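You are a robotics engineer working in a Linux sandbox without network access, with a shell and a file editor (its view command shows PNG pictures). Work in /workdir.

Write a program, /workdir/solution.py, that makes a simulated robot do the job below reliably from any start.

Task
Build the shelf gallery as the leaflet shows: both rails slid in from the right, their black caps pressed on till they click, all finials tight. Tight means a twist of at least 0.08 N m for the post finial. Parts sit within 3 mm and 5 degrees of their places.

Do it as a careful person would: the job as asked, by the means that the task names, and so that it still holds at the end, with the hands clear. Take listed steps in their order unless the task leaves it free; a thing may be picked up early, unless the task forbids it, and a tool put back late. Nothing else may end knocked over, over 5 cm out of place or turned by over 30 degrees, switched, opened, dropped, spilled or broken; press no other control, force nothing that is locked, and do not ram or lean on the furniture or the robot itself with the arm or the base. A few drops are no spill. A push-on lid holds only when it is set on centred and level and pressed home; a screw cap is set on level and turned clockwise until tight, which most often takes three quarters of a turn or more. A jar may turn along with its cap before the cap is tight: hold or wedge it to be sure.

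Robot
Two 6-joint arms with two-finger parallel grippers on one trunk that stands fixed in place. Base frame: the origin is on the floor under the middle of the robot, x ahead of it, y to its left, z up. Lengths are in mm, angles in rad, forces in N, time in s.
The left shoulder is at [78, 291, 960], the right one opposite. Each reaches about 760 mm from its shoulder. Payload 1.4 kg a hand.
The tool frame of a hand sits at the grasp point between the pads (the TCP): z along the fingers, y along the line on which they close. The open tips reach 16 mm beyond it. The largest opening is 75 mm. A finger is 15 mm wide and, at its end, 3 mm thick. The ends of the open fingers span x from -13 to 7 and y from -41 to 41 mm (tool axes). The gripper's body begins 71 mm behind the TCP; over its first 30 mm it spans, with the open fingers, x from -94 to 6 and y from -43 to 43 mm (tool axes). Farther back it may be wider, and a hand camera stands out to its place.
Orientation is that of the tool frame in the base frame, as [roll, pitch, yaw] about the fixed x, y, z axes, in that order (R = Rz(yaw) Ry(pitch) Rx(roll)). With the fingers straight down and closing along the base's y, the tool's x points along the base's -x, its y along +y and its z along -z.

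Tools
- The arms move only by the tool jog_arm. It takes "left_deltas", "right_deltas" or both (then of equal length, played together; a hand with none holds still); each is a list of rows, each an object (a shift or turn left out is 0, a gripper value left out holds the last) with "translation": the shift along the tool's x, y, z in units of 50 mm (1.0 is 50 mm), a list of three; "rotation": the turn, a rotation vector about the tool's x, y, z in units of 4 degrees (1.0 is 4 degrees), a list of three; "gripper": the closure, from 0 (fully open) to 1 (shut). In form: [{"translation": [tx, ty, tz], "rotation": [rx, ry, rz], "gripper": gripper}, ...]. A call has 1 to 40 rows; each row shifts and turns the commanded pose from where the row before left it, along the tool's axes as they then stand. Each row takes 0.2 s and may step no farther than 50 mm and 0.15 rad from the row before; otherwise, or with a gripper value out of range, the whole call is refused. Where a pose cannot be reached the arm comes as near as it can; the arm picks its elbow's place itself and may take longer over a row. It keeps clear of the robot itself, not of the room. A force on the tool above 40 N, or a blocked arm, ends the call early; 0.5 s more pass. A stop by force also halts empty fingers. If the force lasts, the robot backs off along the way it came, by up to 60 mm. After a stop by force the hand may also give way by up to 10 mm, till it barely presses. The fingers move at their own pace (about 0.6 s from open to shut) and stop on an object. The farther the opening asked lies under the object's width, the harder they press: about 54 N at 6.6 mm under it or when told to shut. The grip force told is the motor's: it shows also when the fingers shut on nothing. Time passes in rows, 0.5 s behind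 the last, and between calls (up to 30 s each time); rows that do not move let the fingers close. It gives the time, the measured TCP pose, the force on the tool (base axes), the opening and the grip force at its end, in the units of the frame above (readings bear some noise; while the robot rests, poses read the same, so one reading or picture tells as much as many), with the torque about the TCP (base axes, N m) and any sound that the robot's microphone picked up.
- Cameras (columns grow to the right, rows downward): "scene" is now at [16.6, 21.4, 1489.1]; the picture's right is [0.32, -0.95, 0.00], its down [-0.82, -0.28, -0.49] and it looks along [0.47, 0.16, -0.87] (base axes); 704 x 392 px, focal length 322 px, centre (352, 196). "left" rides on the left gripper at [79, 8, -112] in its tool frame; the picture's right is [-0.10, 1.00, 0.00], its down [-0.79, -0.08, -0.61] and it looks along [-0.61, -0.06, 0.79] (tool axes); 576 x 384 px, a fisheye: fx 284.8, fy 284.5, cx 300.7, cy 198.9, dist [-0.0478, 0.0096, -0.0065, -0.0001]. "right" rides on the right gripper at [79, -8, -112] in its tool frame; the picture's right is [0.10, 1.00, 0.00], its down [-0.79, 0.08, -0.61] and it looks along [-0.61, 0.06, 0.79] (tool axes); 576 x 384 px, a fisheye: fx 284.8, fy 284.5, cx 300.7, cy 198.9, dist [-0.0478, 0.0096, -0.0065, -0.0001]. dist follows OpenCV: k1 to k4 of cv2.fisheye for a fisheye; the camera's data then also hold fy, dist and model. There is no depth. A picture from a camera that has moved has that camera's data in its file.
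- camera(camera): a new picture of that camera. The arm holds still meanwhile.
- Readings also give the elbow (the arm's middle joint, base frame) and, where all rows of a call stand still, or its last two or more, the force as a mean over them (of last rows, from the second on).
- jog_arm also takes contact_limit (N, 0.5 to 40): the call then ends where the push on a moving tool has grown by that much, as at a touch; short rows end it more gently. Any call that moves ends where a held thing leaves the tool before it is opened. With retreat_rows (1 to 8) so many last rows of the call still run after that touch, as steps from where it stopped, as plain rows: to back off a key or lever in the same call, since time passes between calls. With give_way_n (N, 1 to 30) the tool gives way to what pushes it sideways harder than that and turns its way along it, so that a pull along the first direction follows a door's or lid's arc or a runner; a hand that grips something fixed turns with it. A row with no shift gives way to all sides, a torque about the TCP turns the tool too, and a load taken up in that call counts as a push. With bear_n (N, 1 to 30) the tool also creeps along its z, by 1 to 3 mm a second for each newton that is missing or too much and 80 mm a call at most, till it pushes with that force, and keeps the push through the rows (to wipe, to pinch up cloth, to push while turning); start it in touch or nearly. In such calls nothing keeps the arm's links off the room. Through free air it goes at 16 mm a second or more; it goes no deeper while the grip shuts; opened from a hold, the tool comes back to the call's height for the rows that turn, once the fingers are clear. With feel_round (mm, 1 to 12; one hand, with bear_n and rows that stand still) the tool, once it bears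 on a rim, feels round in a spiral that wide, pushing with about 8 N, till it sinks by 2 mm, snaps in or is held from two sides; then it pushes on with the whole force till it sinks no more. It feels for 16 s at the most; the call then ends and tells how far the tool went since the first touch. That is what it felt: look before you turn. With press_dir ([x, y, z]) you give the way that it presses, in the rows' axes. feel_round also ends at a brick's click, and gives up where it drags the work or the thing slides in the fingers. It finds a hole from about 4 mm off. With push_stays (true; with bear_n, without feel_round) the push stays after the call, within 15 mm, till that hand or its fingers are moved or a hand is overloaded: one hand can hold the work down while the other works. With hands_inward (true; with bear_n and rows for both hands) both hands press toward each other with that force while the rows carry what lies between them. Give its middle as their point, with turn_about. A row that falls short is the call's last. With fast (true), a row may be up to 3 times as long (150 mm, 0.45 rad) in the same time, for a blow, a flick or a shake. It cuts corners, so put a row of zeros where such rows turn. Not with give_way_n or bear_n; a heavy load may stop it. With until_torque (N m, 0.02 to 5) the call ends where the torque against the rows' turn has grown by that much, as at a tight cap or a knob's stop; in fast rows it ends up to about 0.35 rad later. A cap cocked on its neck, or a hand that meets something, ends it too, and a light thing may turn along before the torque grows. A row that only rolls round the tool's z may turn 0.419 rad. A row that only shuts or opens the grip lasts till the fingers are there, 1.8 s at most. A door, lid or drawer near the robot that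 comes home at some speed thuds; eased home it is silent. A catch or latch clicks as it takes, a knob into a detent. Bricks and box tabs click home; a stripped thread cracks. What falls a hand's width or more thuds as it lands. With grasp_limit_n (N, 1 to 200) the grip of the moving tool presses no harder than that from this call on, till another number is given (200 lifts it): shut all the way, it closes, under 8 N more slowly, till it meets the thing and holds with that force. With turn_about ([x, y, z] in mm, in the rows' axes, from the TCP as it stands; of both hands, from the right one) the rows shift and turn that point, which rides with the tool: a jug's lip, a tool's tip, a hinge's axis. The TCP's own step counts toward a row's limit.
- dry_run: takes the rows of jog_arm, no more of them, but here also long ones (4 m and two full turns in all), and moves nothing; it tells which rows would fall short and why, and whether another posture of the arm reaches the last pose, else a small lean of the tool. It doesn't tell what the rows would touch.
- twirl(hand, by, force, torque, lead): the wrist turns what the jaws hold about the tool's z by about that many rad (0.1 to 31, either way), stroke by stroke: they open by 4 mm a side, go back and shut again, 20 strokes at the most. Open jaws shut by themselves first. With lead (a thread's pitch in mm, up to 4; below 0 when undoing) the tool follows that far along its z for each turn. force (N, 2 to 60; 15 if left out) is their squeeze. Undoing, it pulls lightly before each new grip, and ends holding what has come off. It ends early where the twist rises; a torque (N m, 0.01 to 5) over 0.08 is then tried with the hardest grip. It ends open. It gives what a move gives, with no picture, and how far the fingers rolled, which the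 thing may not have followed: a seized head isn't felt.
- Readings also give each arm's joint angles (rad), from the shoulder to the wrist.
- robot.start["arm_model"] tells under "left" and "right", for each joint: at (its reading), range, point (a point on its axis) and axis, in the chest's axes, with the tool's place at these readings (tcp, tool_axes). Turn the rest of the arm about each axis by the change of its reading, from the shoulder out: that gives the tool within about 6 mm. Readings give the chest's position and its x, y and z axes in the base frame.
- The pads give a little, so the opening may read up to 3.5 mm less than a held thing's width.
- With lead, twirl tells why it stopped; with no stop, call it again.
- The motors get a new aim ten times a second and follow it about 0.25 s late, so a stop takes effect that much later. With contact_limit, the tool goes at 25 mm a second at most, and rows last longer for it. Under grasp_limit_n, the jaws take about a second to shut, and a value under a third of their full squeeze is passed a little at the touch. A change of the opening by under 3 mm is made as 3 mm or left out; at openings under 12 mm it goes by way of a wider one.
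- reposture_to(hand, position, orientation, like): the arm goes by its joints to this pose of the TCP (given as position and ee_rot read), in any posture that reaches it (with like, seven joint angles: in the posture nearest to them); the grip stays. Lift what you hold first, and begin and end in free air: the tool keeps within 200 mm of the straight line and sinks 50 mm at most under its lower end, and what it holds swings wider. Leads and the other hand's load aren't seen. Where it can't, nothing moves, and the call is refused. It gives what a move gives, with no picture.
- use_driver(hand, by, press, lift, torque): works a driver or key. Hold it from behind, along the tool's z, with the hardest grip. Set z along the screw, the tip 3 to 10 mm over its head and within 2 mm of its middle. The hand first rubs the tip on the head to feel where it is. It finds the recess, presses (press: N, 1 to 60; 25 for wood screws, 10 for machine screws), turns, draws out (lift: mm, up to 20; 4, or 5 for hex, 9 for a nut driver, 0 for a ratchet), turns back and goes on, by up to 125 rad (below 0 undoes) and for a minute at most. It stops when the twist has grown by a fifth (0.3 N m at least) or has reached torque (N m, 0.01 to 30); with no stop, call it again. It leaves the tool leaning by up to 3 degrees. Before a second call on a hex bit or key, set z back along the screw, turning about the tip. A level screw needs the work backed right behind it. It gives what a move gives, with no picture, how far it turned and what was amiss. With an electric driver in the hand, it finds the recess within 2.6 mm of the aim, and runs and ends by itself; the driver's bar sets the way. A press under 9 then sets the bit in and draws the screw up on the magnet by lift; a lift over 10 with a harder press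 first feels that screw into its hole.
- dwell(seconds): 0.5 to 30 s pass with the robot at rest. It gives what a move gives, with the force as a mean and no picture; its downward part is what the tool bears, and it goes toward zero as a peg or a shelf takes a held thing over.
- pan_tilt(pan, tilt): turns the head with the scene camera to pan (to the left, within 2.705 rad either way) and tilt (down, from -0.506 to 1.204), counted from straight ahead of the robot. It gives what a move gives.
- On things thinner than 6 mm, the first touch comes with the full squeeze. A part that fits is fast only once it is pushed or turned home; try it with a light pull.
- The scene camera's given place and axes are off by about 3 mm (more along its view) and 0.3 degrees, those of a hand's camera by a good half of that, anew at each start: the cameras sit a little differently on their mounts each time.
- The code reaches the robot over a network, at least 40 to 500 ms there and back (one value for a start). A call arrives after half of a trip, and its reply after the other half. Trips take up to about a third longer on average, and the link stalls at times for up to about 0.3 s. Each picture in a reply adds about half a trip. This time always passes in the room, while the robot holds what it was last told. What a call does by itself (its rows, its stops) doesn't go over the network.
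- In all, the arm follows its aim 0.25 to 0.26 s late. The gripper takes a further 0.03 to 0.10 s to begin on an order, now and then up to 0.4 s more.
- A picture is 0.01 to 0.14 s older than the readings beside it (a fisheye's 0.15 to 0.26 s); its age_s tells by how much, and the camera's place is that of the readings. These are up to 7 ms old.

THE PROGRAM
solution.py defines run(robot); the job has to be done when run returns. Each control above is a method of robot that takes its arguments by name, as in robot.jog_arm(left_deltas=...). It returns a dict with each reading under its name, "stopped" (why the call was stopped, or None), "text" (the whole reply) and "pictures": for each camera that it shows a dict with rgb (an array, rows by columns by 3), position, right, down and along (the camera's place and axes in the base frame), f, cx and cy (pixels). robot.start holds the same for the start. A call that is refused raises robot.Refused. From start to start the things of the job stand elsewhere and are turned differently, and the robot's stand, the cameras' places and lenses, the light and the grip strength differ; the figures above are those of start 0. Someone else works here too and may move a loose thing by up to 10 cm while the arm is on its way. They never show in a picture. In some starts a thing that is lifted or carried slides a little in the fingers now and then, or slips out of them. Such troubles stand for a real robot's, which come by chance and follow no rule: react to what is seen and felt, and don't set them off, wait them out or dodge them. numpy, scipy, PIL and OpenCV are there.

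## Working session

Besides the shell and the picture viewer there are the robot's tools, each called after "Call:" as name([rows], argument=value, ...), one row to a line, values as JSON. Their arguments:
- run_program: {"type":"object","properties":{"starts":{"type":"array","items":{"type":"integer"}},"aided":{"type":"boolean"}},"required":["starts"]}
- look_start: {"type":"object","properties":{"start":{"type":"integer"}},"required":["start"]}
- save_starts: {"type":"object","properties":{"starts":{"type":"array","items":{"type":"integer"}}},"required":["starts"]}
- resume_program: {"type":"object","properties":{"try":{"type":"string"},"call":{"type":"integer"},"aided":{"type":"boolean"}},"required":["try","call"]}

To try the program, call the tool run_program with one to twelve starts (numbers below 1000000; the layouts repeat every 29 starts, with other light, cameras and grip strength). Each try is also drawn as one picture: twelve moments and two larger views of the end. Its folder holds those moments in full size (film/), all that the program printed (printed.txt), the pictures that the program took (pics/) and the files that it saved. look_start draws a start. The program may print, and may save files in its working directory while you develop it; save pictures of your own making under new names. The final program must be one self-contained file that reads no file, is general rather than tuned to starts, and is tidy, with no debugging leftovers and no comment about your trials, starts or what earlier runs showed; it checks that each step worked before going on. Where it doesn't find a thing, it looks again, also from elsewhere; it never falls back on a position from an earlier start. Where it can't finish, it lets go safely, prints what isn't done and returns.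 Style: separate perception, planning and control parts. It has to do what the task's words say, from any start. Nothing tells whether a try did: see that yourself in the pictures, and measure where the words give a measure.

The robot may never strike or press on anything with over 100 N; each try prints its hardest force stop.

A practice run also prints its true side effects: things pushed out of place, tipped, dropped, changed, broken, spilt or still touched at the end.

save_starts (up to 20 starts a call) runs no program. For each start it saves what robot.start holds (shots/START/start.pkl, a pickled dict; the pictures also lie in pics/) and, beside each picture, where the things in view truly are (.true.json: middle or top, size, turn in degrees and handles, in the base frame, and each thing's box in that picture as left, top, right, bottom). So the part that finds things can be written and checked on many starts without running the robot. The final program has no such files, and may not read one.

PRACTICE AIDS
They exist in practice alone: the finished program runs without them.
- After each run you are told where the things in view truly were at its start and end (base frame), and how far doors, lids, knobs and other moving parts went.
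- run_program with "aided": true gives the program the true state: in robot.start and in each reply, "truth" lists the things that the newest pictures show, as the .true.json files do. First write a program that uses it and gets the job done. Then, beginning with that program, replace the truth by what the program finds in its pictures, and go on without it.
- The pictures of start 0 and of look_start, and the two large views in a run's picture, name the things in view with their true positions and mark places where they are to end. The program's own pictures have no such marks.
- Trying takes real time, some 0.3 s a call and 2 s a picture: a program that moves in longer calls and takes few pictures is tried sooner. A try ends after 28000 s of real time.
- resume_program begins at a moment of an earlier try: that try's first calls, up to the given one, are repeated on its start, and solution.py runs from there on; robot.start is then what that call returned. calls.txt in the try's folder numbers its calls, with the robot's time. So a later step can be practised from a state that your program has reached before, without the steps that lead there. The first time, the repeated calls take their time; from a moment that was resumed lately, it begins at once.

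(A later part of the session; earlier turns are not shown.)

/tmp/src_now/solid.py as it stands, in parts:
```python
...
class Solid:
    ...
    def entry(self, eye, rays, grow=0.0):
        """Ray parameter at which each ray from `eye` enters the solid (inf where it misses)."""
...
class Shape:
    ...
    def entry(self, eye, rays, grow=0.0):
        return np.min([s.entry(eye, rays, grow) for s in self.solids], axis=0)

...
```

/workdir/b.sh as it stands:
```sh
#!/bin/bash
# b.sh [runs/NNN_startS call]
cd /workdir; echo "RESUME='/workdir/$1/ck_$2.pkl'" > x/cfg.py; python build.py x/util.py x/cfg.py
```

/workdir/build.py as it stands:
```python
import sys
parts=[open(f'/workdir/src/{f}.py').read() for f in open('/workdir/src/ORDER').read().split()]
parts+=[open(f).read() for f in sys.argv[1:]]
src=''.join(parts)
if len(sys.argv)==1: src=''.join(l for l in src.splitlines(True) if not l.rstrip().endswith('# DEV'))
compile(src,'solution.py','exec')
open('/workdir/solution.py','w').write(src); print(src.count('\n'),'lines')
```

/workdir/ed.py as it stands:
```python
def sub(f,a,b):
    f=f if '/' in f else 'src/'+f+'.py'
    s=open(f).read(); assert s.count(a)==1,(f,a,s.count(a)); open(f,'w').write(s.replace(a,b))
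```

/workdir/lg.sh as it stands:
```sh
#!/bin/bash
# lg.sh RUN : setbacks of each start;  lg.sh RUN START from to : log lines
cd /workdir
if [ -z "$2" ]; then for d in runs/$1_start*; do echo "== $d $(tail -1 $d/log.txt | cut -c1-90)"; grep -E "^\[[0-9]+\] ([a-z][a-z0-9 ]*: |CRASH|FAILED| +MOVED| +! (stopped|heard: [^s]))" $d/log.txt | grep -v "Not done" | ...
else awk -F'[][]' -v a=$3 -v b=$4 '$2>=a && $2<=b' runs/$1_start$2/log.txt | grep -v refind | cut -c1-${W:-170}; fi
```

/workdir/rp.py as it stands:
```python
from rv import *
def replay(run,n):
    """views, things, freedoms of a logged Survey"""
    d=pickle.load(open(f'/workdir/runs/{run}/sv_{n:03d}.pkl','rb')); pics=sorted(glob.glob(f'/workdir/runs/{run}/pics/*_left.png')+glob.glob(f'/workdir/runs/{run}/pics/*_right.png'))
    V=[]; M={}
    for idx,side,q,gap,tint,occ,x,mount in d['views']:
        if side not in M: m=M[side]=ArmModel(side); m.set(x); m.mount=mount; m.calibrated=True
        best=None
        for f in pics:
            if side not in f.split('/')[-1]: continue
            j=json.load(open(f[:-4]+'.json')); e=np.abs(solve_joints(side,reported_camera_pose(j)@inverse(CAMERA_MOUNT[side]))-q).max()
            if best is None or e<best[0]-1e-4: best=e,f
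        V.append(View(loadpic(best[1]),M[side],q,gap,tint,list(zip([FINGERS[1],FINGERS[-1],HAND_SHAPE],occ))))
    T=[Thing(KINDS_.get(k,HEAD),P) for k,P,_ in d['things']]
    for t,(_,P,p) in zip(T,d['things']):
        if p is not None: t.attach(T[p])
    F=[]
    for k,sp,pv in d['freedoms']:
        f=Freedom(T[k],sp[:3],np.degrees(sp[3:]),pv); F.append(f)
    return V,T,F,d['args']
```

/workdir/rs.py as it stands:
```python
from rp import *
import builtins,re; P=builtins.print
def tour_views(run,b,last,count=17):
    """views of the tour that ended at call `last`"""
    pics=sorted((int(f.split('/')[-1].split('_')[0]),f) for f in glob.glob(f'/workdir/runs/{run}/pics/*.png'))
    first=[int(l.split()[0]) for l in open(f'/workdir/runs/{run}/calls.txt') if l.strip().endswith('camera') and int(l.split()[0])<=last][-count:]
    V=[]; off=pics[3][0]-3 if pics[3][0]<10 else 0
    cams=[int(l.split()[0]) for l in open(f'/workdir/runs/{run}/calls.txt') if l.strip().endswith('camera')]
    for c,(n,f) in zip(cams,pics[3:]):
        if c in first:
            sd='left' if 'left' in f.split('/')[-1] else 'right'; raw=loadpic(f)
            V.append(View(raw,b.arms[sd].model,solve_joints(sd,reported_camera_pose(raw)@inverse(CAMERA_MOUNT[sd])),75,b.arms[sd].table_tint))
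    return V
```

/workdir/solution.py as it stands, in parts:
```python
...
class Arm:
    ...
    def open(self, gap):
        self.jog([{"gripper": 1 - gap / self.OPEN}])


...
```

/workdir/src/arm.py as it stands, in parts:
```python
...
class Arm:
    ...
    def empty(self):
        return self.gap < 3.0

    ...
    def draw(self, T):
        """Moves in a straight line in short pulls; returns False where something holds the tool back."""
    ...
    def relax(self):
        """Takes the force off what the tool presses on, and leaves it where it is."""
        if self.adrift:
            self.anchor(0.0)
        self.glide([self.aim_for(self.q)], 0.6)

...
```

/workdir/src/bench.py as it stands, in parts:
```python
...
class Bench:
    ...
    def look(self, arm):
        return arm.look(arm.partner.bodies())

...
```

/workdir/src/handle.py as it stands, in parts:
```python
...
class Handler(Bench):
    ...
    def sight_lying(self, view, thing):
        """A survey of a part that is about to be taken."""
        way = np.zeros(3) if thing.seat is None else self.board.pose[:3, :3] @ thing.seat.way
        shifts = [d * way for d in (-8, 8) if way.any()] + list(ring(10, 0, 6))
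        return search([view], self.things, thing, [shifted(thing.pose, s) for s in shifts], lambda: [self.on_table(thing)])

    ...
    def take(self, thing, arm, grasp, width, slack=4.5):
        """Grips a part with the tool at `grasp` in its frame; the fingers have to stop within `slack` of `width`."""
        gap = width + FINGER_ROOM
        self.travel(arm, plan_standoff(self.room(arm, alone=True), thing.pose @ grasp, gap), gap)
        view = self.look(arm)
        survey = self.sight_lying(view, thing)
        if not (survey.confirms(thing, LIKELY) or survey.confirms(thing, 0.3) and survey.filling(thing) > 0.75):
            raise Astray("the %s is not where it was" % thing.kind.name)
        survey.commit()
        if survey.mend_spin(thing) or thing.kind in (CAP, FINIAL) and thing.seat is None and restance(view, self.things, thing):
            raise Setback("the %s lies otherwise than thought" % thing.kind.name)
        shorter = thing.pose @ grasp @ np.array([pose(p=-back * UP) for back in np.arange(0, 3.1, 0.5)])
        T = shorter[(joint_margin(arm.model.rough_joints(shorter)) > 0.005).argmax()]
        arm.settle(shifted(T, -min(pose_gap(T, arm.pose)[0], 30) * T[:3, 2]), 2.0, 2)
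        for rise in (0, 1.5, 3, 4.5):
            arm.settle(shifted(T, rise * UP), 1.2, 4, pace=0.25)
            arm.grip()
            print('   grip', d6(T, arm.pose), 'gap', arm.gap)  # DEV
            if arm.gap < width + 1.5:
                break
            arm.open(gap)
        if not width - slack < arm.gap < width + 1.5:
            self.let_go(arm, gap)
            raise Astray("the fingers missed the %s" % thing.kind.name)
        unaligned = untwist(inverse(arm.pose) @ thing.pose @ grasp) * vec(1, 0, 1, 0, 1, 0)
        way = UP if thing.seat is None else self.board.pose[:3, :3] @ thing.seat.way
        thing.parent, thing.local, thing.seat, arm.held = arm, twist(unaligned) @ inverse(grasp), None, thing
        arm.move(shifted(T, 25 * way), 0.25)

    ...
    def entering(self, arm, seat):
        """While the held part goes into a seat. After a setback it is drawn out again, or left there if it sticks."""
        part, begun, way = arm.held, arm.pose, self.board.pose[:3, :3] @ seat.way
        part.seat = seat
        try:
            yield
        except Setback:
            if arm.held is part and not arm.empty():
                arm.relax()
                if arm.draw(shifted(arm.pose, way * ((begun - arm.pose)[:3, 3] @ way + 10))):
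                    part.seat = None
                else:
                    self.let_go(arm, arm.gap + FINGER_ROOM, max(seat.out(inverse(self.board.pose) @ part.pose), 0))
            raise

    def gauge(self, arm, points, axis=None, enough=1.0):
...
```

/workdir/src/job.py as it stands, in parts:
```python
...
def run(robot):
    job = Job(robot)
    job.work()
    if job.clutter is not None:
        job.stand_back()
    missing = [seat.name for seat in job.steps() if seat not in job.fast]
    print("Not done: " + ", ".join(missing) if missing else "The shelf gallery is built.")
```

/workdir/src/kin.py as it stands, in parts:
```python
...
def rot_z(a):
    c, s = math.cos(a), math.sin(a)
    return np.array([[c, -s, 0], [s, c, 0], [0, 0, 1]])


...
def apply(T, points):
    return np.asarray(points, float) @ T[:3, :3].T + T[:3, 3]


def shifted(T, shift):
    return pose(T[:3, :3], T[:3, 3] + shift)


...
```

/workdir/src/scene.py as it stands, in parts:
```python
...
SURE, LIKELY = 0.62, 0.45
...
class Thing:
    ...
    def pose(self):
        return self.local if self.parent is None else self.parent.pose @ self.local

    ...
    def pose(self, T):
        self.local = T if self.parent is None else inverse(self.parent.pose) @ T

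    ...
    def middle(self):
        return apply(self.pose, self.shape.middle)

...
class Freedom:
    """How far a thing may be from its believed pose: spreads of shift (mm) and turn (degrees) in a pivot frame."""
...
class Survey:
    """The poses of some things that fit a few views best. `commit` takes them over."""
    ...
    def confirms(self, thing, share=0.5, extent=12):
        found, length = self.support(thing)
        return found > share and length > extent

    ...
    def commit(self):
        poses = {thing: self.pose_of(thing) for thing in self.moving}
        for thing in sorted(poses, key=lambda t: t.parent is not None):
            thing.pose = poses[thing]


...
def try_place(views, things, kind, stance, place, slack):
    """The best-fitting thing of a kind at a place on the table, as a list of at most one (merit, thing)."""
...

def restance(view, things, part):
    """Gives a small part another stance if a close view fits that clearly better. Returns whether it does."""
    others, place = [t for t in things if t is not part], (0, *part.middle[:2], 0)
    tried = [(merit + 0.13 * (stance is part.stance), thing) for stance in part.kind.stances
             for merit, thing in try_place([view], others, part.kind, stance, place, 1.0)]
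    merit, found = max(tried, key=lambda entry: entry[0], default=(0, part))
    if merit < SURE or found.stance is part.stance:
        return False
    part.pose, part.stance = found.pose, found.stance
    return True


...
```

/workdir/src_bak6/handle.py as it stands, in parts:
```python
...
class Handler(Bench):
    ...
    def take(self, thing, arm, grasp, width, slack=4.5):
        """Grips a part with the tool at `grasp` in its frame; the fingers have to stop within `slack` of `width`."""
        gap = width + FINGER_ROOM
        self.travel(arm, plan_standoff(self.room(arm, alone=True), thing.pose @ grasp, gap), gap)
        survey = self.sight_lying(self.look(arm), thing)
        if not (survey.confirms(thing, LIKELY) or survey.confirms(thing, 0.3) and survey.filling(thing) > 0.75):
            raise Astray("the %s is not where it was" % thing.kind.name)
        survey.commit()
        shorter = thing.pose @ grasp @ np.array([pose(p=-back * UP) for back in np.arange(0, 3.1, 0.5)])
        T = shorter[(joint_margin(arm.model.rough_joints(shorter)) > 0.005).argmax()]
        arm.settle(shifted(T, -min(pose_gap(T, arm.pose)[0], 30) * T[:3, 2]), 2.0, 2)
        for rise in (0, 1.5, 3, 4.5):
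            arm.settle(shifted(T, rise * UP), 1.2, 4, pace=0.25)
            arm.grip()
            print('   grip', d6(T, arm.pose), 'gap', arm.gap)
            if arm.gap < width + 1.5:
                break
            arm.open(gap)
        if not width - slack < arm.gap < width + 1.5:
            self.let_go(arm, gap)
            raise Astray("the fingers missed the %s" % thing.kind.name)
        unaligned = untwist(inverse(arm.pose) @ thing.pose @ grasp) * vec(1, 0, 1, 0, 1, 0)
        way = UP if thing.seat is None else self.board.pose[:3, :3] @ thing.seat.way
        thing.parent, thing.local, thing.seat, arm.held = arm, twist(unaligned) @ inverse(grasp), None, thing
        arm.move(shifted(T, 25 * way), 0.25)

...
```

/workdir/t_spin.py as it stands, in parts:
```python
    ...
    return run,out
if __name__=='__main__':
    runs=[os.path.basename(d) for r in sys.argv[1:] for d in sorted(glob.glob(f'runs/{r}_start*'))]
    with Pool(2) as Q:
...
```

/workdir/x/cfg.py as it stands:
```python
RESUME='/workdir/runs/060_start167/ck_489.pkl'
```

```bash
cd /workdir; ./lg.sh 062 167 0 2000 | grep -v "head_evidence\|sight_in_seat\|# lags" | cut -c1-190 | head -70
```

```text
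[489]   take cap lying [322.2 287.4 745.8] left lean 42 (np.float64(15.2),)
[493]     #1 sight_lying l cap 0.94/28 [-2.2 -1.1  0.3  0.   0.  -0.6] cams
[497]    grip [ 0.6 -0.8 -0.2  0.2  0.  -0. ] gap 14.5
[509]   set down cap upright [ 332.8 -242.9  742. ]
[509]   take cap upright [ 332.8 -242.9  742. ] right lean 54 (np.float64(15.2),)
[516]     #2 sight_lying r cap 0.90/29 [-0.5  0.8  2.4  0.  -0.  -1. ] cams
[521]    grip [ 0.1  0.1 -0.2  0.5  0.   0.1] gap 14.7
[537]     #3 sight_held r board 0.78/1005 [ 4.2 -0.3 -1.3 -0.   0.2  0. ] cap 0.84/42 [-1.5 -0.1 -4.3  0.3  0.6 -0.1] cams 4.4 3.3
[537]     # held err [-0.   1.5  0.4]
[541]     #4 gauge l board 0.79/283 [ 0.9 -0.4  1.  -0.1  0.4 -0.5] cams
[546]    hold 43.94285540114963 lean 21 [-0.7 -0.1 -0.1 -0.3  0.3  0.1] 7.0
[548]      . glide cap at [ 5.2 -4.8 17.8] q [ -0.5  71.8  46.6  28.6 -42.9  70.6] aim-q [ 0.1  0.3 -0.1 -0.1  0.1  0.2] F [-0.3 -2.3 -0.8] None
[549]      . glide cap at [ 3.9 -4.5 18.8] q [ -0.6  71.8  46.9  28.4 -42.9  70.8] aim-q [ 0.2  0.9 -0.8  0.4  0.2  0.1] F [0.3 0.2 0.8] None
[550]      . glide cap at [-2.2 -2.4 17.8] q [ -0.6  72.4  46.7  28.8 -42.8  70.7] aim-q [ 0.2  0.9 -1.2  0.5  0.1  0.1] F [ 1.9  4.  -0.1] None
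[551]      . glide cap at [-1.5 -2.4 17.6] q [ -0.5  72.3  46.9  28.8 -42.7  70.7] aim-q [ 0.1  1.2 -1.7  0.7 -0.   0.1] F [0.3 2.3 1. ] None
[552]      . glide cap at [-0.8 -3.6 17.8] q [ -0.5  72.3  46.9  28.4 -42.7  70.9] aim-q [ 0.1  1.5 -2.3  1.3 -0.1 -0.1] F [0.1 1.7 0.5] None
[552]      . settle cap at [-0.8 -3.6 17.8] q [ -0.5  72.3  46.9  28.4 -42.7  70.9] aim-q [ 0.1  1.5 -2.3  1.3 -0.1 -0.1] F [0.1 1.7 0.5] 0.4833798352030895
[553]     #5 sight_held r board 0.71/265 [ 4.   0.7 -2.2  0.5  0.3 -0.4] cap 0.75/15 [ 0.1  0.2  0.1 -0.1 -0.2  0.4] cams
[553]     # held err [-0.7  1.8  1.2]
[553]      seen [ 1.6 -0.  17.4]
[554]      . press cap at [-2.1 -5.  16.3] q [ -0.3  72.1  47.6  27.2 -42.5  71.9] aim-q [ 1.3  0.3 -0.2  0.   0.   0.3] F [-2.9 -0.9  0.9] None
[555]     #6 sight_held r board 0.74/262 [ 4.9 -0.3 -1.7  0.4  0.3 -0.3] cap 0.90/15 [ 0.2  0.2  0.  -0.1 -0.5  0.4] cams
[555]     # held err [0.3 1.3 1.2]
[555]      seen [-0.4 -1.2 14.5]
[555]    slipped on [-13.6   1.   -7.5  -0.4  -0.4   0.6] False backing [-2.7  0.5  0.  -0.5  0.1  0.1]
[556]      . feel cap at [-0.9 -2.6  3.7] q [  0.7  72.2  47.4  28.  -43.1  71.6] aim-q [ 0.   0.9 -1.2  0.6 -0.1 -0.1] F [ 0.8  1.5 -0.5] None
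[557]     #7 sight_held r board 0.77/277 [ 2.4  1.  -2.   0.2 -0.   0. ] cap 0.88/15 [ 0.2  0.2  0.1 -0.1 -0.4  0.4] cams
[557]     # held err [0.8 0.5 0.6]
[557]      seen [ 0.2 -0.1  3.3]
[558]      . press cap at [-1.7 -4.   4.9] q [  0.7  72.2  47.4  27.6 -42.8  72.4] aim-q [ 0.9 -0.1  0.8 -0.9  0.   0.3] F [-2.4 -0.9  1.5] None
[559]     #8 sight_held r board 0.77/277 [ 4.3 -0.5 -1.1  0.1 -0.  -0.2] cap 0.88/15 [ 0.2  0.2  0.1 -0.1 -0.6  0.4] cams
[559]     # held err [ 0.2  1.2 -0.1]
[559]      seen [-0.5 -0.6  3.2]
[560]    pressed 6.0 9.0 [-9.1 -1.3 -0.1] [ 2.  -2.5  1.3] [-8.1  0.6  0.6] [10.4  0.9  1.4]
[561]    pressed 11.7 11.7 [-12.8  -2.6   0.7] [ 4.5 -3.4  1.2] [-14.4  -0.7   1.1] [14.4  0.8  1.7]
[562]    borne 14 [-10.8  -3.8   0.7] [ 5.6 -3.7  1. ] [-14.4   0.    1. ] [14.4  0.4  1.6]
[563]    pressed 11.7 14.3 [-10.3  -3.9   0.7] [ 8.  -4.1  1. ] [-14.7   0.3   0.8] [15.6 -2.3  5.3]
[564]    ! heard: snap
[564]    borne 17 [-6.8 -4.6  1.2] [ 8.1 -4.4  0.8] [-16.2   1.6   1.4] [16.3 -0.6  3.7]
[569]      . glide cap at [-1.7 -3.3  0.8] q [  1.3  69.8  52.2  23.8 -41.4  73.8] aim-q [ 0.1 -0.1  0.2 -0.1  0.2  0.2] F [-0.1  0.7  0. ] None
[574] DONE cap of the upper rail t=1383 TRUE [-3.4 -1.8 -0.5] yaw 89 tilt 90 board [569.0, 28.0]
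[584] Not done: finial 1, finial 2, finial 3, finial 4, finial 5
```

```bash
cd /workdir && python - <<'E'
from ed import *
sub('scene','''def restance(view, things, part):
    """Gives a small part another stance if a close view fits that clearly better. Returns whether it does."""
    others, place = [t for t in things if t is not part], (0, *part.middle[:2], 0)
    tried = [(merit + 0.13 * (stance is part.stance), thing) for stance in part.kind.stances
             for merit, thing in try_place([view], others, part.kind, stance, place, 1.0)]
    merit, found = max(tried, key=lambda entry: entry[0], default=(0, part))
    if merit < SURE or found.stance is part.stance:
        return False
''','''def restance(survey, things, part):
    """Gives a small part another stance or heading if a close view fits that clearly better. Returns whether it does."""
    others, place = [t for t in things if t is not part], (0, *part.middle[:2], 0)
    tried = [entry for stance in part.kind.stances for entry in try_place(survey.views, others, part.kind, stance, place, 1.0)]
    merit, found = max(tried, key=lambda entry: entry[0], default=(0, part))
    if merit < max(SURE, survey.merit(part) + 0.13) or found.pose[:3, 2] @ part.pose[:3, 2] > 0.9:
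        return False
''')
sub('handle','''        view = self.look(arm)
        survey = self.sight_lying(view, thing)
''','''        survey = self.sight_lying(self.look(arm), thing)
''')
sub('handle','restance(view, self.things, thing)','restance(survey, self.things, thing)')
sub('handle','''        part.seat = seat
        try:
            yield
        except Setback:
            if arm.held is part and not arm.empty():
                arm.relax()
                if arm.draw(shifted(arm.pose, way * ((begun - arm.pose)[:3, 3] @ way + 10))):
''','''        part.seat = seat

        def depth():
            return (begun - arm.pose)[:3, 3] @ way

        try:
            yield
        except Setback:
            if arm.held is part and not arm.empty():
                arm.relax()
                if arm.draw(shifted(arm.pose, way * (depth() + 10))) or depth() < 8:
''')
E
python build.py; cat > t_rst2.py <<'E'
from rs import *
from multiprocessing import Pool
def job(run):
    out=[]
    for f in sorted(glob.glob(f'runs/{run}/my_*_sight_lying_cap.jpg')+glob.glob(f'runs/{run}/my_*_sight_lying_finial.jpg')):
        n=int(f.split('my_')[1][:3])
        try: V,T,F,a=replay(run,n)
        except Exception: continue
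        p=F[0].thing; p.stance=p.kind.stances[int(p.pose[2,2]>0.7)]
        if p.middle[2]>770: continue
        s=Survey(V,F,T,(12,6,3.5,2.5))
        if not s.confirms(p,LIKELY): continue
        s.commit(); m=s.merit(p); good=p.pose.copy(); st=p.stance; r1=restance(s,T,p); r2=m2=None
        if st.name=='lying':
            p.pose,p.stance=pose(p=apply(good,p.shape.middle))@pose(rot_z(math.pi))@pose(p=-apply(good,p.shape.middle))@good,st
            s=Survey(V,[Freedom(p,(4,4,1.2),(0.6,0.6,8))],T,(12,6,3.5,2.5)); m2=s.merit(p)
            if s.confirms(p,LIKELY): s.commit(); r2=restance(s,T,p)
        out.append((run[-3:],n,p.kind.name,st.name,round(m,2),r1,m2 and round(m2,2),r2))
    return out
if __name__=='__main__':
    runs=[os.path.basename(d) for r in sys.argv[1:] for d in sorted(glob.glob(f'runs/{r}_start*'))]
    with Pool(2) as Q: R=sum(Q.map(job,runs),[])
    from collections import Counter
    P(Counter((r[2],r[3],r[5],r[7]) for r in R))
    for r in R:
        if r[5] or r[7] is False: P(*r)
E
time python t_rst2.py 060 054
```

```text
2803 lines
Counter({('finial', 'lying', False, None): 71, ('cap', 'lying', False, True): 27, ('finial', 'lying', False, True): 22, ('cap', 'upright', False, None): 9, ('cap', 'lying', False, False): 4, ('finial', 'upright', False, None): 4, ('finial', 'lying', False, False): 3})
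152 44 cap lying 0.77 False 0.65 False
167 80 cap lying 0.91 False 0.84 False
133 63 cap lying 0.58 False 0.53 False
134 100 finial lying 0.81 False 0.72 False
134 120 finial lying 0.74 False 0.71 False
135 5 finial lying 0.83 False 0.73 False
142 59 cap lying 0.79 False 0.67 False
real	0m18.214s
user	0m32.076s
sys	0m0.794s
```

```bash
cd /workdir && ls && wc -l src/*.py solution.py
```

```text
b.sh
build.py
burnt.pkl
bx.sh
calibs.pkl
chk.py
dev.py
ed.py
holes.pkl
kin0.py
kin1.py
layouts.py
lg.sh
log.txt
mont.py
pics
resid.pkl
rp.py
rs.py
runs
rv.py
shapefit.py
shots
solution.py
solution_059.py
src
src_bak1
src_bak2
src_bak3
src_bak4
src_bak5
src_bak6
src_bak7
src_bak8
start0
stats.py
sv.py
t1.py
t10.py
t11.py
t12.py
t13.py
t14.py
t15.py
t16.py
t17.py
t18.py
t19.py
t2.py
t20.py
t21.py
t22.py
t23.py
t24.py
t25.py
t26.py
t27.py
t28.py
t29.py
t3.py
t30.py
t31.py
t32.py
t33.py
t34.py
t35.py
t36.py
t4.py
t40.py
t41.py
t42.py
t5.py
t6.py
t7.py
t8.py
t9.py
t_dry.py
t_f3.py
t_g.py
t_g2.py
t_g3.py
t_g4.py
t_g5.py
t_g6.py
t_hold.py
t_holes.py
t_lim.py
t_lim2.py
t_lim3.py
t_mem.py
t_p84.py
t_r83.py
t_rst.py
t_rst2.py
t_s86.py
t_spin.py
t_strk.py
t_stub.py
v
wl.py
worlds.pkl
x
   243 src/arm.py
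   189 src/bench.py
   142 src/calib.py
    31 src/cam.py
   221 src/edges.py
   312 src/fitting.py
   266 src/grasp.py
   197 src/handle.py
   108 src/job.py
   193 src/kin.py
    86 src/parts.py
   227 src/room.py
   460 src/scene.py
   144 src/solid.py
  2803 solution.py
  5622 total
```

```bash
cd /workdir && ./b.sh && wc -l solution.py && python -c "
import ast;ast.parse(open('solution.py').read())"
```

```text
2961 lines
2961 solution.py
```

Call:
run_program(starts=[149,150,151,153,155,157,199], aided=true)

```text
start 149: the program ran to its end; ended at 3758 s after 1616 calls; force stops 0; side effects: none; picture: runs/063_start149/film.png
truly, at the start (base frame, mm): oak shelf board middle [503.0, 129.0, 742.0], turned -68.0 degrees; gallery post middle [554.0, 485.0, 778.0], turned -10.0 degrees; gallery post middle [609.0, 413.0, 778.0], turned 58.0 degrees; gallery post middle [432.0, 640.0, 778.0], turned -24.0 degrees; gallery post middle [539.0, 435.0, 778.0], turned -70.0 degrees; gallery post middle [256.0, 262.0, 778.0], turned 106.0 degrees; gallery rail middle [271.0, 28.0, 750.0], turned 177.0 degrees; gallery rail middle [321.0, 26.0, 750.0], turned 177.0 degrees; post finial middle [488.0, -143.0, 740.0], turned 61.0 degrees; post finial middle [439.0, -254.0, 740.0], turned -99.0 degrees; post finial middle [506.0, -337.0, 740.0], turned -120.0 degrees; post finial middle [689.0, -80.0, 740.0], turned -77.0 degrees; post finial middle [604.0, -114.0, 740.0], turned 20.0 degrees; rail end cap middle [325.0, 393.0, 746.0], turned 171.0 degrees; rail end cap middle [375.0, 386.0, 746.0], turned 171.0 degrees; post holder middle [450.0, 505.0, 742.0], turned -90.0 degrees
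truly, at the end (base frame, mm): oak shelf board middle [503.0, 129.0, 742.0], turned -68.0 degrees; gallery post middle [461.0, 112.0, 785.0], turned -70.0 degrees; gallery post middle [401.0, 260.0, 785.0], turned 110.0 degrees; gallery post middle [492.0, 38.0, 785.0], turned -70.0 degrees; gallery post middle [431.0, 186.0, 785.0], turned -69.0 degrees; gallery post middle [522.0, -35.0, 785.0], turned 112.0 degrees; gallery rail middle [459.0, 118.0, 775.0], turned -158.0 degrees; gallery rail middle [459.0, 118.0, 807.0], turned -158.0 degrees; post finial middle [431.0, 186.0, 840.0], turned 170.0 degrees; post finial middle [522.0, -35.0, 840.0], turned 168.0 degrees; post finial middle [461.0, 112.0, 840.0], turned 167.0 degrees; post finial middle [492.0, 38.0, 840.0], turned 170.0 degrees; post finial middle [401.0, 260.0, 840.0], turned -133.0 degrees; rail end cap middle [392.0, 283.0, 807.0], turned -158.0 degrees; rail end cap middle [392.0, 283.0, 775.0], turned 23.0 degrees; end cap rest middle [349.0, 389.0, 735.0], turned -99.0 degrees
[1616] The shelf gallery is built.

start 150: the program ran to its end; ended at 4318 s after 1902 calls; force stops 0; side effects: none; picture: runs/063_start150/film.png
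truly, at the start (base frame, mm): oak shelf board middle [557.0, 171.0, 742.0], turned 109.0 degrees; gallery post middle [317.0, 336.0, 778.0], turned 148.0 degrees; gallery post middle [320.0, 255.0, 778.0], turned -141.0 degrees; gallery post middle [371.0, 491.0, 778.0], turned -64.0 degrees; gallery post middle [541.0, 655.0, 778.0], turned -62.0 degrees; gallery post middle [664.0, 604.0, 778.0], turned -150.0 degrees; gallery rail middle [323.0, -1.0, 750.0], turned -174.0 degrees; gallery rail middle [372.0, 4.0, 750.0], turned -174.0 degrees; post finial middle [514.0, -79.0, 740.0], turned -70.0 degrees; post finial middle [508.0, -197.0, 740.0], turned -55.0 degrees; post finial middle [374.0, -226.0, 740.0], turned -108.0 degrees; post finial middle [604.0, -123.0, 740.0], turned -18.0 degrees; post finial middle [722.0, -226.0, 740.0], turned -42.0 degrees; rail end cap middle [346.0, 418.0, 746.0], turned -180.0 degrees; rail end cap middle [396.0, 419.0, 746.0], turned -180.0 degrees; rail rest middle [349.0, -2.0, 740.0], turned -84.0 degrees
truly, at the end (base frame, mm): oak shelf board middle [555.0, 171.0, 742.0], turned 109.0 degrees; gallery post middle [598.0, 185.0, 785.0], turned 105.0 degrees; gallery post middle [623.0, 109.0, 785.0], turned -74.0 degrees; gallery post middle [572.0, 261.0, 785.0], turned -74.0 degrees; gallery post middle [649.0, 34.0, 785.0], turned -75.0 degrees; gallery post middle [546.0, 337.0, 785.0], turned 109.0 degrees; gallery rail middle [599.0, 181.0, 775.0], turned 19.0 degrees; gallery rail middle [599.0, 181.0, 807.0], turned 19.0 degrees; post finial middle [623.0, 109.0, 840.0], turned -145.0 degrees; post finial middle [598.0, 185.0, 840.0], turned -164.0 degrees; post finial middle [649.0, 34.0, 840.0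], turned -163.0 degrees; post finial middle [546.0, 337.0, 840.0], turned -146.0 degrees; post finial middle [572.0, 261.0, 840.0], turned -57.0 degrees; rail end cap middle [656.0, 11.0, 807.0], turned -161.0 degrees; rail end cap middle [656.0, 12.0, 775.0], turned -161.0 degrees; end cap rest middle [370.0, 418.0, 735.0], turned -89.0 degrees
[1902] The shelf gallery is built.

start 151: the program ran to its end; ended at 2977 s after 1552 calls; force stops 0; side effects: none; picture: runs/063_start151/film.png
truly, at the start (base frame, mm): oak shelf board middle [415.0, 81.0, 742.0], turned -81.0 degrees; gallery post middle [201.0, 241.0, 778.0], turned 67.0 degrees; gallery post middle [217.0, 476.0, 778.0], turned -8.0 degrees; gallery post middle [380.0, 387.0, 778.0], turned -176.0 degrees; gallery post middle [498.0, 326.0, 778.0], turned -81.0 degrees; gallery post middle [264.0, 273.0, 778.0], turned 129.0 degrees; gallery rail middle [210.0, 24.0, 750.0], turned 179.0 degrees; gallery rail middle [260.0, 23.0, 750.0], turned 179.0 degrees; post finial middle [308.0, -178.0, 740.0], turned 11.0 degrees; post finial middle [405.0, -266.0, 740.0], turned 72.0 degrees; post finial middle [423.0, -200.0, 740.0], turned 74.0 degrees; post finial middle [652.0, -156.0, 740.0], turned 117.0 degrees; post finial middle [607.0, -280.0, 740.0], turned -151.0 degrees; rail end cap middle [210.0, 405.0, 746.0], turned 152.0 degrees; rail end cap middle [254.0, 382.0, 746.0], turned 152.0 degrees; rail rest middle [235.0, 20.0, 740.0], turned -91.0 degrees
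truly, at the end (base frame, mm): oak shelf board middle [415.0, 81.0, 742.0], turned -81.0 degrees; gallery post middle [346.0, 233.0, 785.0], turned 96.0 degrees; gallery post middle [370.0, 75.0, 785.0], turned -84.0 degrees; gallery post middle [358.0, 154.0, 785.0], turned 98.0 degrees; gallery post middle [394.0, -83.0, 785.0], turned -81.0 degrees; gallery post middle [382.0, -4.0, 785.0], turned 97.0 degrees; gallery rail middle [370.0, 80.0, 807.0], turned -171.0 degrees; gallery rail middle [369.0, 80.0, 775.0], turned -171.0 degrees; post finial middle [394.0, -83.0, 840.0], turned 164.0 degrees; post finial middle [382.0, -4.0, 840.0], turned 152.0 degrees; post finial middle [358.0, 154.0, 840.0], turned -141.0 degrees; post finial middle [370.0, 75.0, 840.0], turned -132.0 degrees; post finial middle [346.0, 233.0, 840.0], turned -119.0 degrees; rail end cap middle [343.0, 257.0, 775.0], turned -171.0 degrees; rail end cap middle [343.0, 257.0, 807.0], turned -171.0 degrees; end cap rest middle [232.0, 393.0, 735.0], turned -118.0 degrees
[1552] The shelf gallery is built.

start 153: the program ran to its end; ended at 3350 s after 1564 calls; force stops 0; side effects: none; picture: runs/063_start153/film.png
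truly, at the start (base frame, mm): oak shelf board middle [443.0, 186.0, 742.0], turned -88.0 degrees; gallery post middle [547.0, 429.0, 778.0], turned -80.0 degrees; gallery post middle [581.0, 282.0, 778.0], turned 81.0 degrees; gallery post middle [344.0, 618.0, 778.0], turned 85.0 degrees; gallery post middle [566.0, 355.0, 778.0], turned -121.0 degrees; gallery post middle [314.0, 330.0, 778.0], turned 69.0 degrees; gallery rail middle [245.0, 117.0, 750.0], turned 180.0 degrees; gallery rail middle [295.0, 116.0, 750.0], turned 180.0 degrees; post finial middle [530.0, -54.0, 740.0], turned -173.0 degrees; post finial middle [533.0, -131.0, 740.0], turned -162.0 degrees; post finial middle [537.0, -247.0, 740.0], turned 92.0 degrees; post finial middle [713.0, -135.0, 740.0], turned -123.0 degrees; post finial middle [533.0, -194.0, 740.0], turned -172.0 degrees; rail end cap middle [294.0, 503.0, 746.0], turned -159.0 degrees; rail end cap middle [341.0, 520.0, 746.0], turned -159.0 degrees; end cap rest middle [318.0, 512.0, 735.0], turned -69.0 degrees
truly, at the end (base frame, mm): oak shelf board middle [443.0, 187.0, 742.0], turned -88.0 degrees; gallery post middle [398.0, 185.0, 785.0], turned -91.0 degrees; gallery post middle [393.0, 345.0, 785.0], turned 88.0 degrees; gallery post middle [401.0, 105.0, 785.0], turned 89.0 degrees; gallery post middle [395.0, 265.0, 785.0], turned -91.0 degrees; gallery post middle [404.0, 26.0, 785.0], turned 92.0 degrees; gallery rail middle [398.0, 191.0, 807.0], turned -178.0 degrees; gallery rail middle [398.0, 191.0, 775.0], turned -178.0 degrees; post finial middle [393.0, 345.0, 840.0], turned 134.0 degrees; post finial middle [395.0, 265.0, 840.0], turned -156.0 degrees; post finial middle [404.0, 26.0,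 840.0], turned -94.0 degrees; post finial middle [401.0, 105.0, 840.0], turned 157.0 degrees; post finial middle [398.0, 185.0, 840.0], turned -174.0 degrees; rail end cap middle [391.0, 370.0, 775.0], turned -178.0 degrees; rail end cap middle [391.0, 370.0, 807.0], turned 2.0 degrees; end cap rest middle [318.0, 512.0, 735.0], turned -69.0 degrees
[1564] The shelf gallery is built.

start 155: the program ran to its end; ended at 2986 s after 1451 calls; force stops 0; side effects: none; picture: runs/063_start155/film.png
truly, at the start (base frame, mm): oak shelf board middle [446.0, 73.0, 742.0], turned -87.0 degrees; gallery post middle [622.0, 330.0, 778.0], turned -90.0 degrees; gallery post middle [265.0, 260.0, 778.0], turned -141.0 degrees; gallery post middle [620.0, 468.0, 778.0], turned -38.0 degrees; gallery post middle [208.0, 305.0, 778.0], turned 178.0 degrees; gallery post middle [557.0, 317.0, 778.0], turned 118.0 degrees; gallery rail middle [224.0, 35.0, 750.0], turned -180.0 degrees; gallery rail middle [274.0, 36.0, 750.0], turned -180.0 degrees; post finial middle [409.0, -251.0, 740.0], turned -176.0 degrees; post finial middle [375.0, -213.0, 740.0], turned 0.0 degrees; post finial middle [344.0, -264.0, 740.0], turned 121.0 degrees; post finial middle [524.0, -195.0, 746.0], turned 114.0 degrees; post finial middle [606.0, -267.0, 740.0], turned 63.0 degrees; rail end cap middle [299.0, 323.0, 746.0], turned 177.0 degrees; rail end cap middle [349.0, 320.0, 746.0], turned 177.0 degrees; end cap rest middle [325.0, 321.0, 735.0], turned -93.0 degrees
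truly, at the end (base frame, mm): oak shelf board middle [446.0, 74.0, 742.0], turned -87.0 degrees; gallery post middle [397.0, 152.0, 785.0], turned -87.0 degrees; gallery post middle [406.0, -8.0, 785.0], turned 91.0 degrees; gallery post middle [393.0, 231.0, 785.0], turned -87.0 degrees; gallery post middle [401.0, 72.0, 785.0], turned 91.0 degrees; gallery post middle [410.0, -88.0, 785.0], turned 93.0 degrees; gallery rail middle [401.0, 77.0, 807.0], turned -177.0 degrees; gallery rail middle [401.0, 77.0, 775.0], turned -177.0 degrees; post finial middle [397.0, 152.0, 840.0], turned 163.0 degrees; post finial middle [406.0, -8.0, 840.0], turned 169.0 degrees; post finial middle [410.0, -88.0, 840.0], turned -179.0 degrees; post finial middle [401.0, 72.0, 840.0], turned -33.0 degrees; post finial middle [393.0, 231.0, 840.0], turned 177.0 degrees; rail end cap middle [391.0, 255.0, 775.0], turned 3.0 degrees; rail end cap middle [391.0, 255.0, 807.0], turned -178.0 degrees; post holder middle [400.0, 455.0, 742.0], turned -90.0 degrees
[1451] The shelf gallery is built.

start 157: the program ran to its end; ended at 3659 s after 1573 calls; force stops 0; side effects: none; picture: runs/063_start157/film.png
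truly, at the start (base frame, mm): oak shelf board middle [408.0, 150.0, 742.0], turned -91.0 degrees; gallery post middle [243.0, 520.0, 778.0], turned -19.0 degrees; gallery post middle [603.0, 344.0, 778.0], turned 178.0 degrees; gallery post middle [348.0, 604.0, 778.0], turned -75.0 degrees; gallery post middle [266.0, 326.0, 778.0], turned 161.0 degrees; gallery post middle [203.0, 328.0, 778.0], turned 117.0 degrees; gallery rail middle [224.0, 106.0, 750.0], turned 176.0 degrees; gallery rail middle [274.0, 103.0, 750.0], turned 176.0 degrees; post finial middle [456.0, -142.0, 740.0], turned 72.0 degrees; post finial middle [418.0, -278.0, 740.0], turned -149.0 degrees; post finial middle [500.0, -365.0, 740.0], turned 64.0 degrees; post finial middle [693.0, -103.0, 740.0], turned -155.0 degrees; post finial middle [595.0, -129.0, 740.0], turned -18.0 degrees; rail end cap middle [219.0, 440.0, 746.0], turned 171.0 degrees; rail end cap middle [269.0, 433.0, 746.0], turned 171.0 degrees; rail rest middle [249.0, 101.0, 740.0], turned -94.0 degrees
truly, at the end (base frame, mm): oak shelf board middle [408.0, 151.0, 742.0], turned -91.0 degrees; gallery post middle [363.0, 152.0, 785.0], turned -94.0 degrees; gallery post middle [367.0, 312.0, 785.0], turned -93.0 degrees; gallery post middle [360.0, -8.0, 785.0], turned 89.0 degrees; gallery post middle [361.0, 72.0, 785.0], turned 86.0 degrees; gallery post middle [365.0, 232.0, 785.0], turned 87.0 degrees; gallery rail middle [363.0, 158.0, 807.0], turned 179.0 degrees; gallery rail middle [364.0, 158.0, 775.0], turned 179.0 degrees; post finial middle [361.0, 72.0, 840.0], turned -134.0 degrees; post finial middle [365.0, 232.0, 840.0], turned -154.0 degrees; post finial middle [360.0, -8.0, 840.0],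 turned -94.0 degrees; post finial middle [363.0, 152.0, 840.0], turned -154.0 degrees; post finial middle [367.0, 312.0, 840.0], turned -126.0 degrees; rail end cap middle [367.0, 336.0, 775.0], turned 179.0 degrees; rail end cap middle [367.0, 336.0, 807.0], turned -1.0 degrees; end cap rest middle [245.0, 436.0, 735.0], turned -99.0 degrees
[1573] The shelf gallery is built.

start 199: the program ran to its end; ended at 3872 s after 1866 calls; force stops 0; side effects: none; picture: runs/063_start199/film.png
truly, at the start (base frame, mm): oak shelf board middle [556.0, 264.0, 742.0], turned 101.0 degrees; gallery post middle [378.0, 594.0, 778.0], turned -28.0 degrees; gallery post middle [510.0, 707.0, 740.0], turned -143.0 degrees; gallery post middle [692.0, 505.0, 778.0], turned -21.0 degrees; gallery post middle [339.0, 318.0, 778.0], turned -55.0 degrees; gallery post middle [379.0, 521.0, 778.0], turned 92.0 degrees; gallery rail middle [350.0, 103.0, 750.0], turned -179.0 degrees; gallery rail middle [400.0, 104.0, 750.0], turned -179.0 degrees; post finial middle [489.0, -88.0, 740.0], turned 68.0 degrees; post finial middle [453.0, -143.0, 740.0], turned -156.0 degrees; post finial middle [489.0, -202.0, 740.0], turned 90.0 degrees; post finial middle [492.0, 9.0, 740.0], turned 52.0 degrees; post finial middle [571.0, -40.0, 740.0], turned -57.0 degrees; rail end cap middle [349.0, 419.0, 746.0], turned -158.0 degrees; rail end cap middle [395.0, 438.0, 746.0], turned -158.0 degrees; end cap rest middle [373.0, 429.0, 735.0], turned -68.0 degrees
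truly, at the end (base frame, mm): oak shelf board middle [556.0, 264.0, 742.0], turned 101.0 degrees; gallery post middle [601.0, 273.0, 785.0], turned -82.0 degrees; gallery post middle [569.0, 430.0, 785.0], turned 98.0 degrees; gallery post middle [585.0, 351.0, 785.0], turned -82.0 degrees; gallery post middle [616.0, 194.0, 785.0], turned -81.0 degrees; gallery post middle [632.0, 116.0, 785.0], turned 99.0 degrees; gallery rail middle [602.0, 268.0, 807.0], turned -169.0 degrees; gallery rail middle [602.0, 269.0, 775.0], turned -169.0 degrees; post finial middle [601.0, 273.0, 840.0], turned -169.0 degrees; post finial middle [585.0, 351.0, 840.0], turned 121.0 degrees; post finial middle [632.0, 116.0, 840.0], turned -75.0 degrees; post finial middle [616.0, 194.0, 840.0], turned -162.0 degrees; post finial middle [569.0, 430.0, 840.0], turned -174.0 degrees; rail end cap middle [637.0, 93.0, 807.0], turned 11.0 degrees; rail end cap middle [637.0, 94.0, 775.0], turned 11.0 degrees; end cap rest middle [377.0, 429.0, 735.0], turned -68.0 degrees
[1866] The shelf gallery is built.
```

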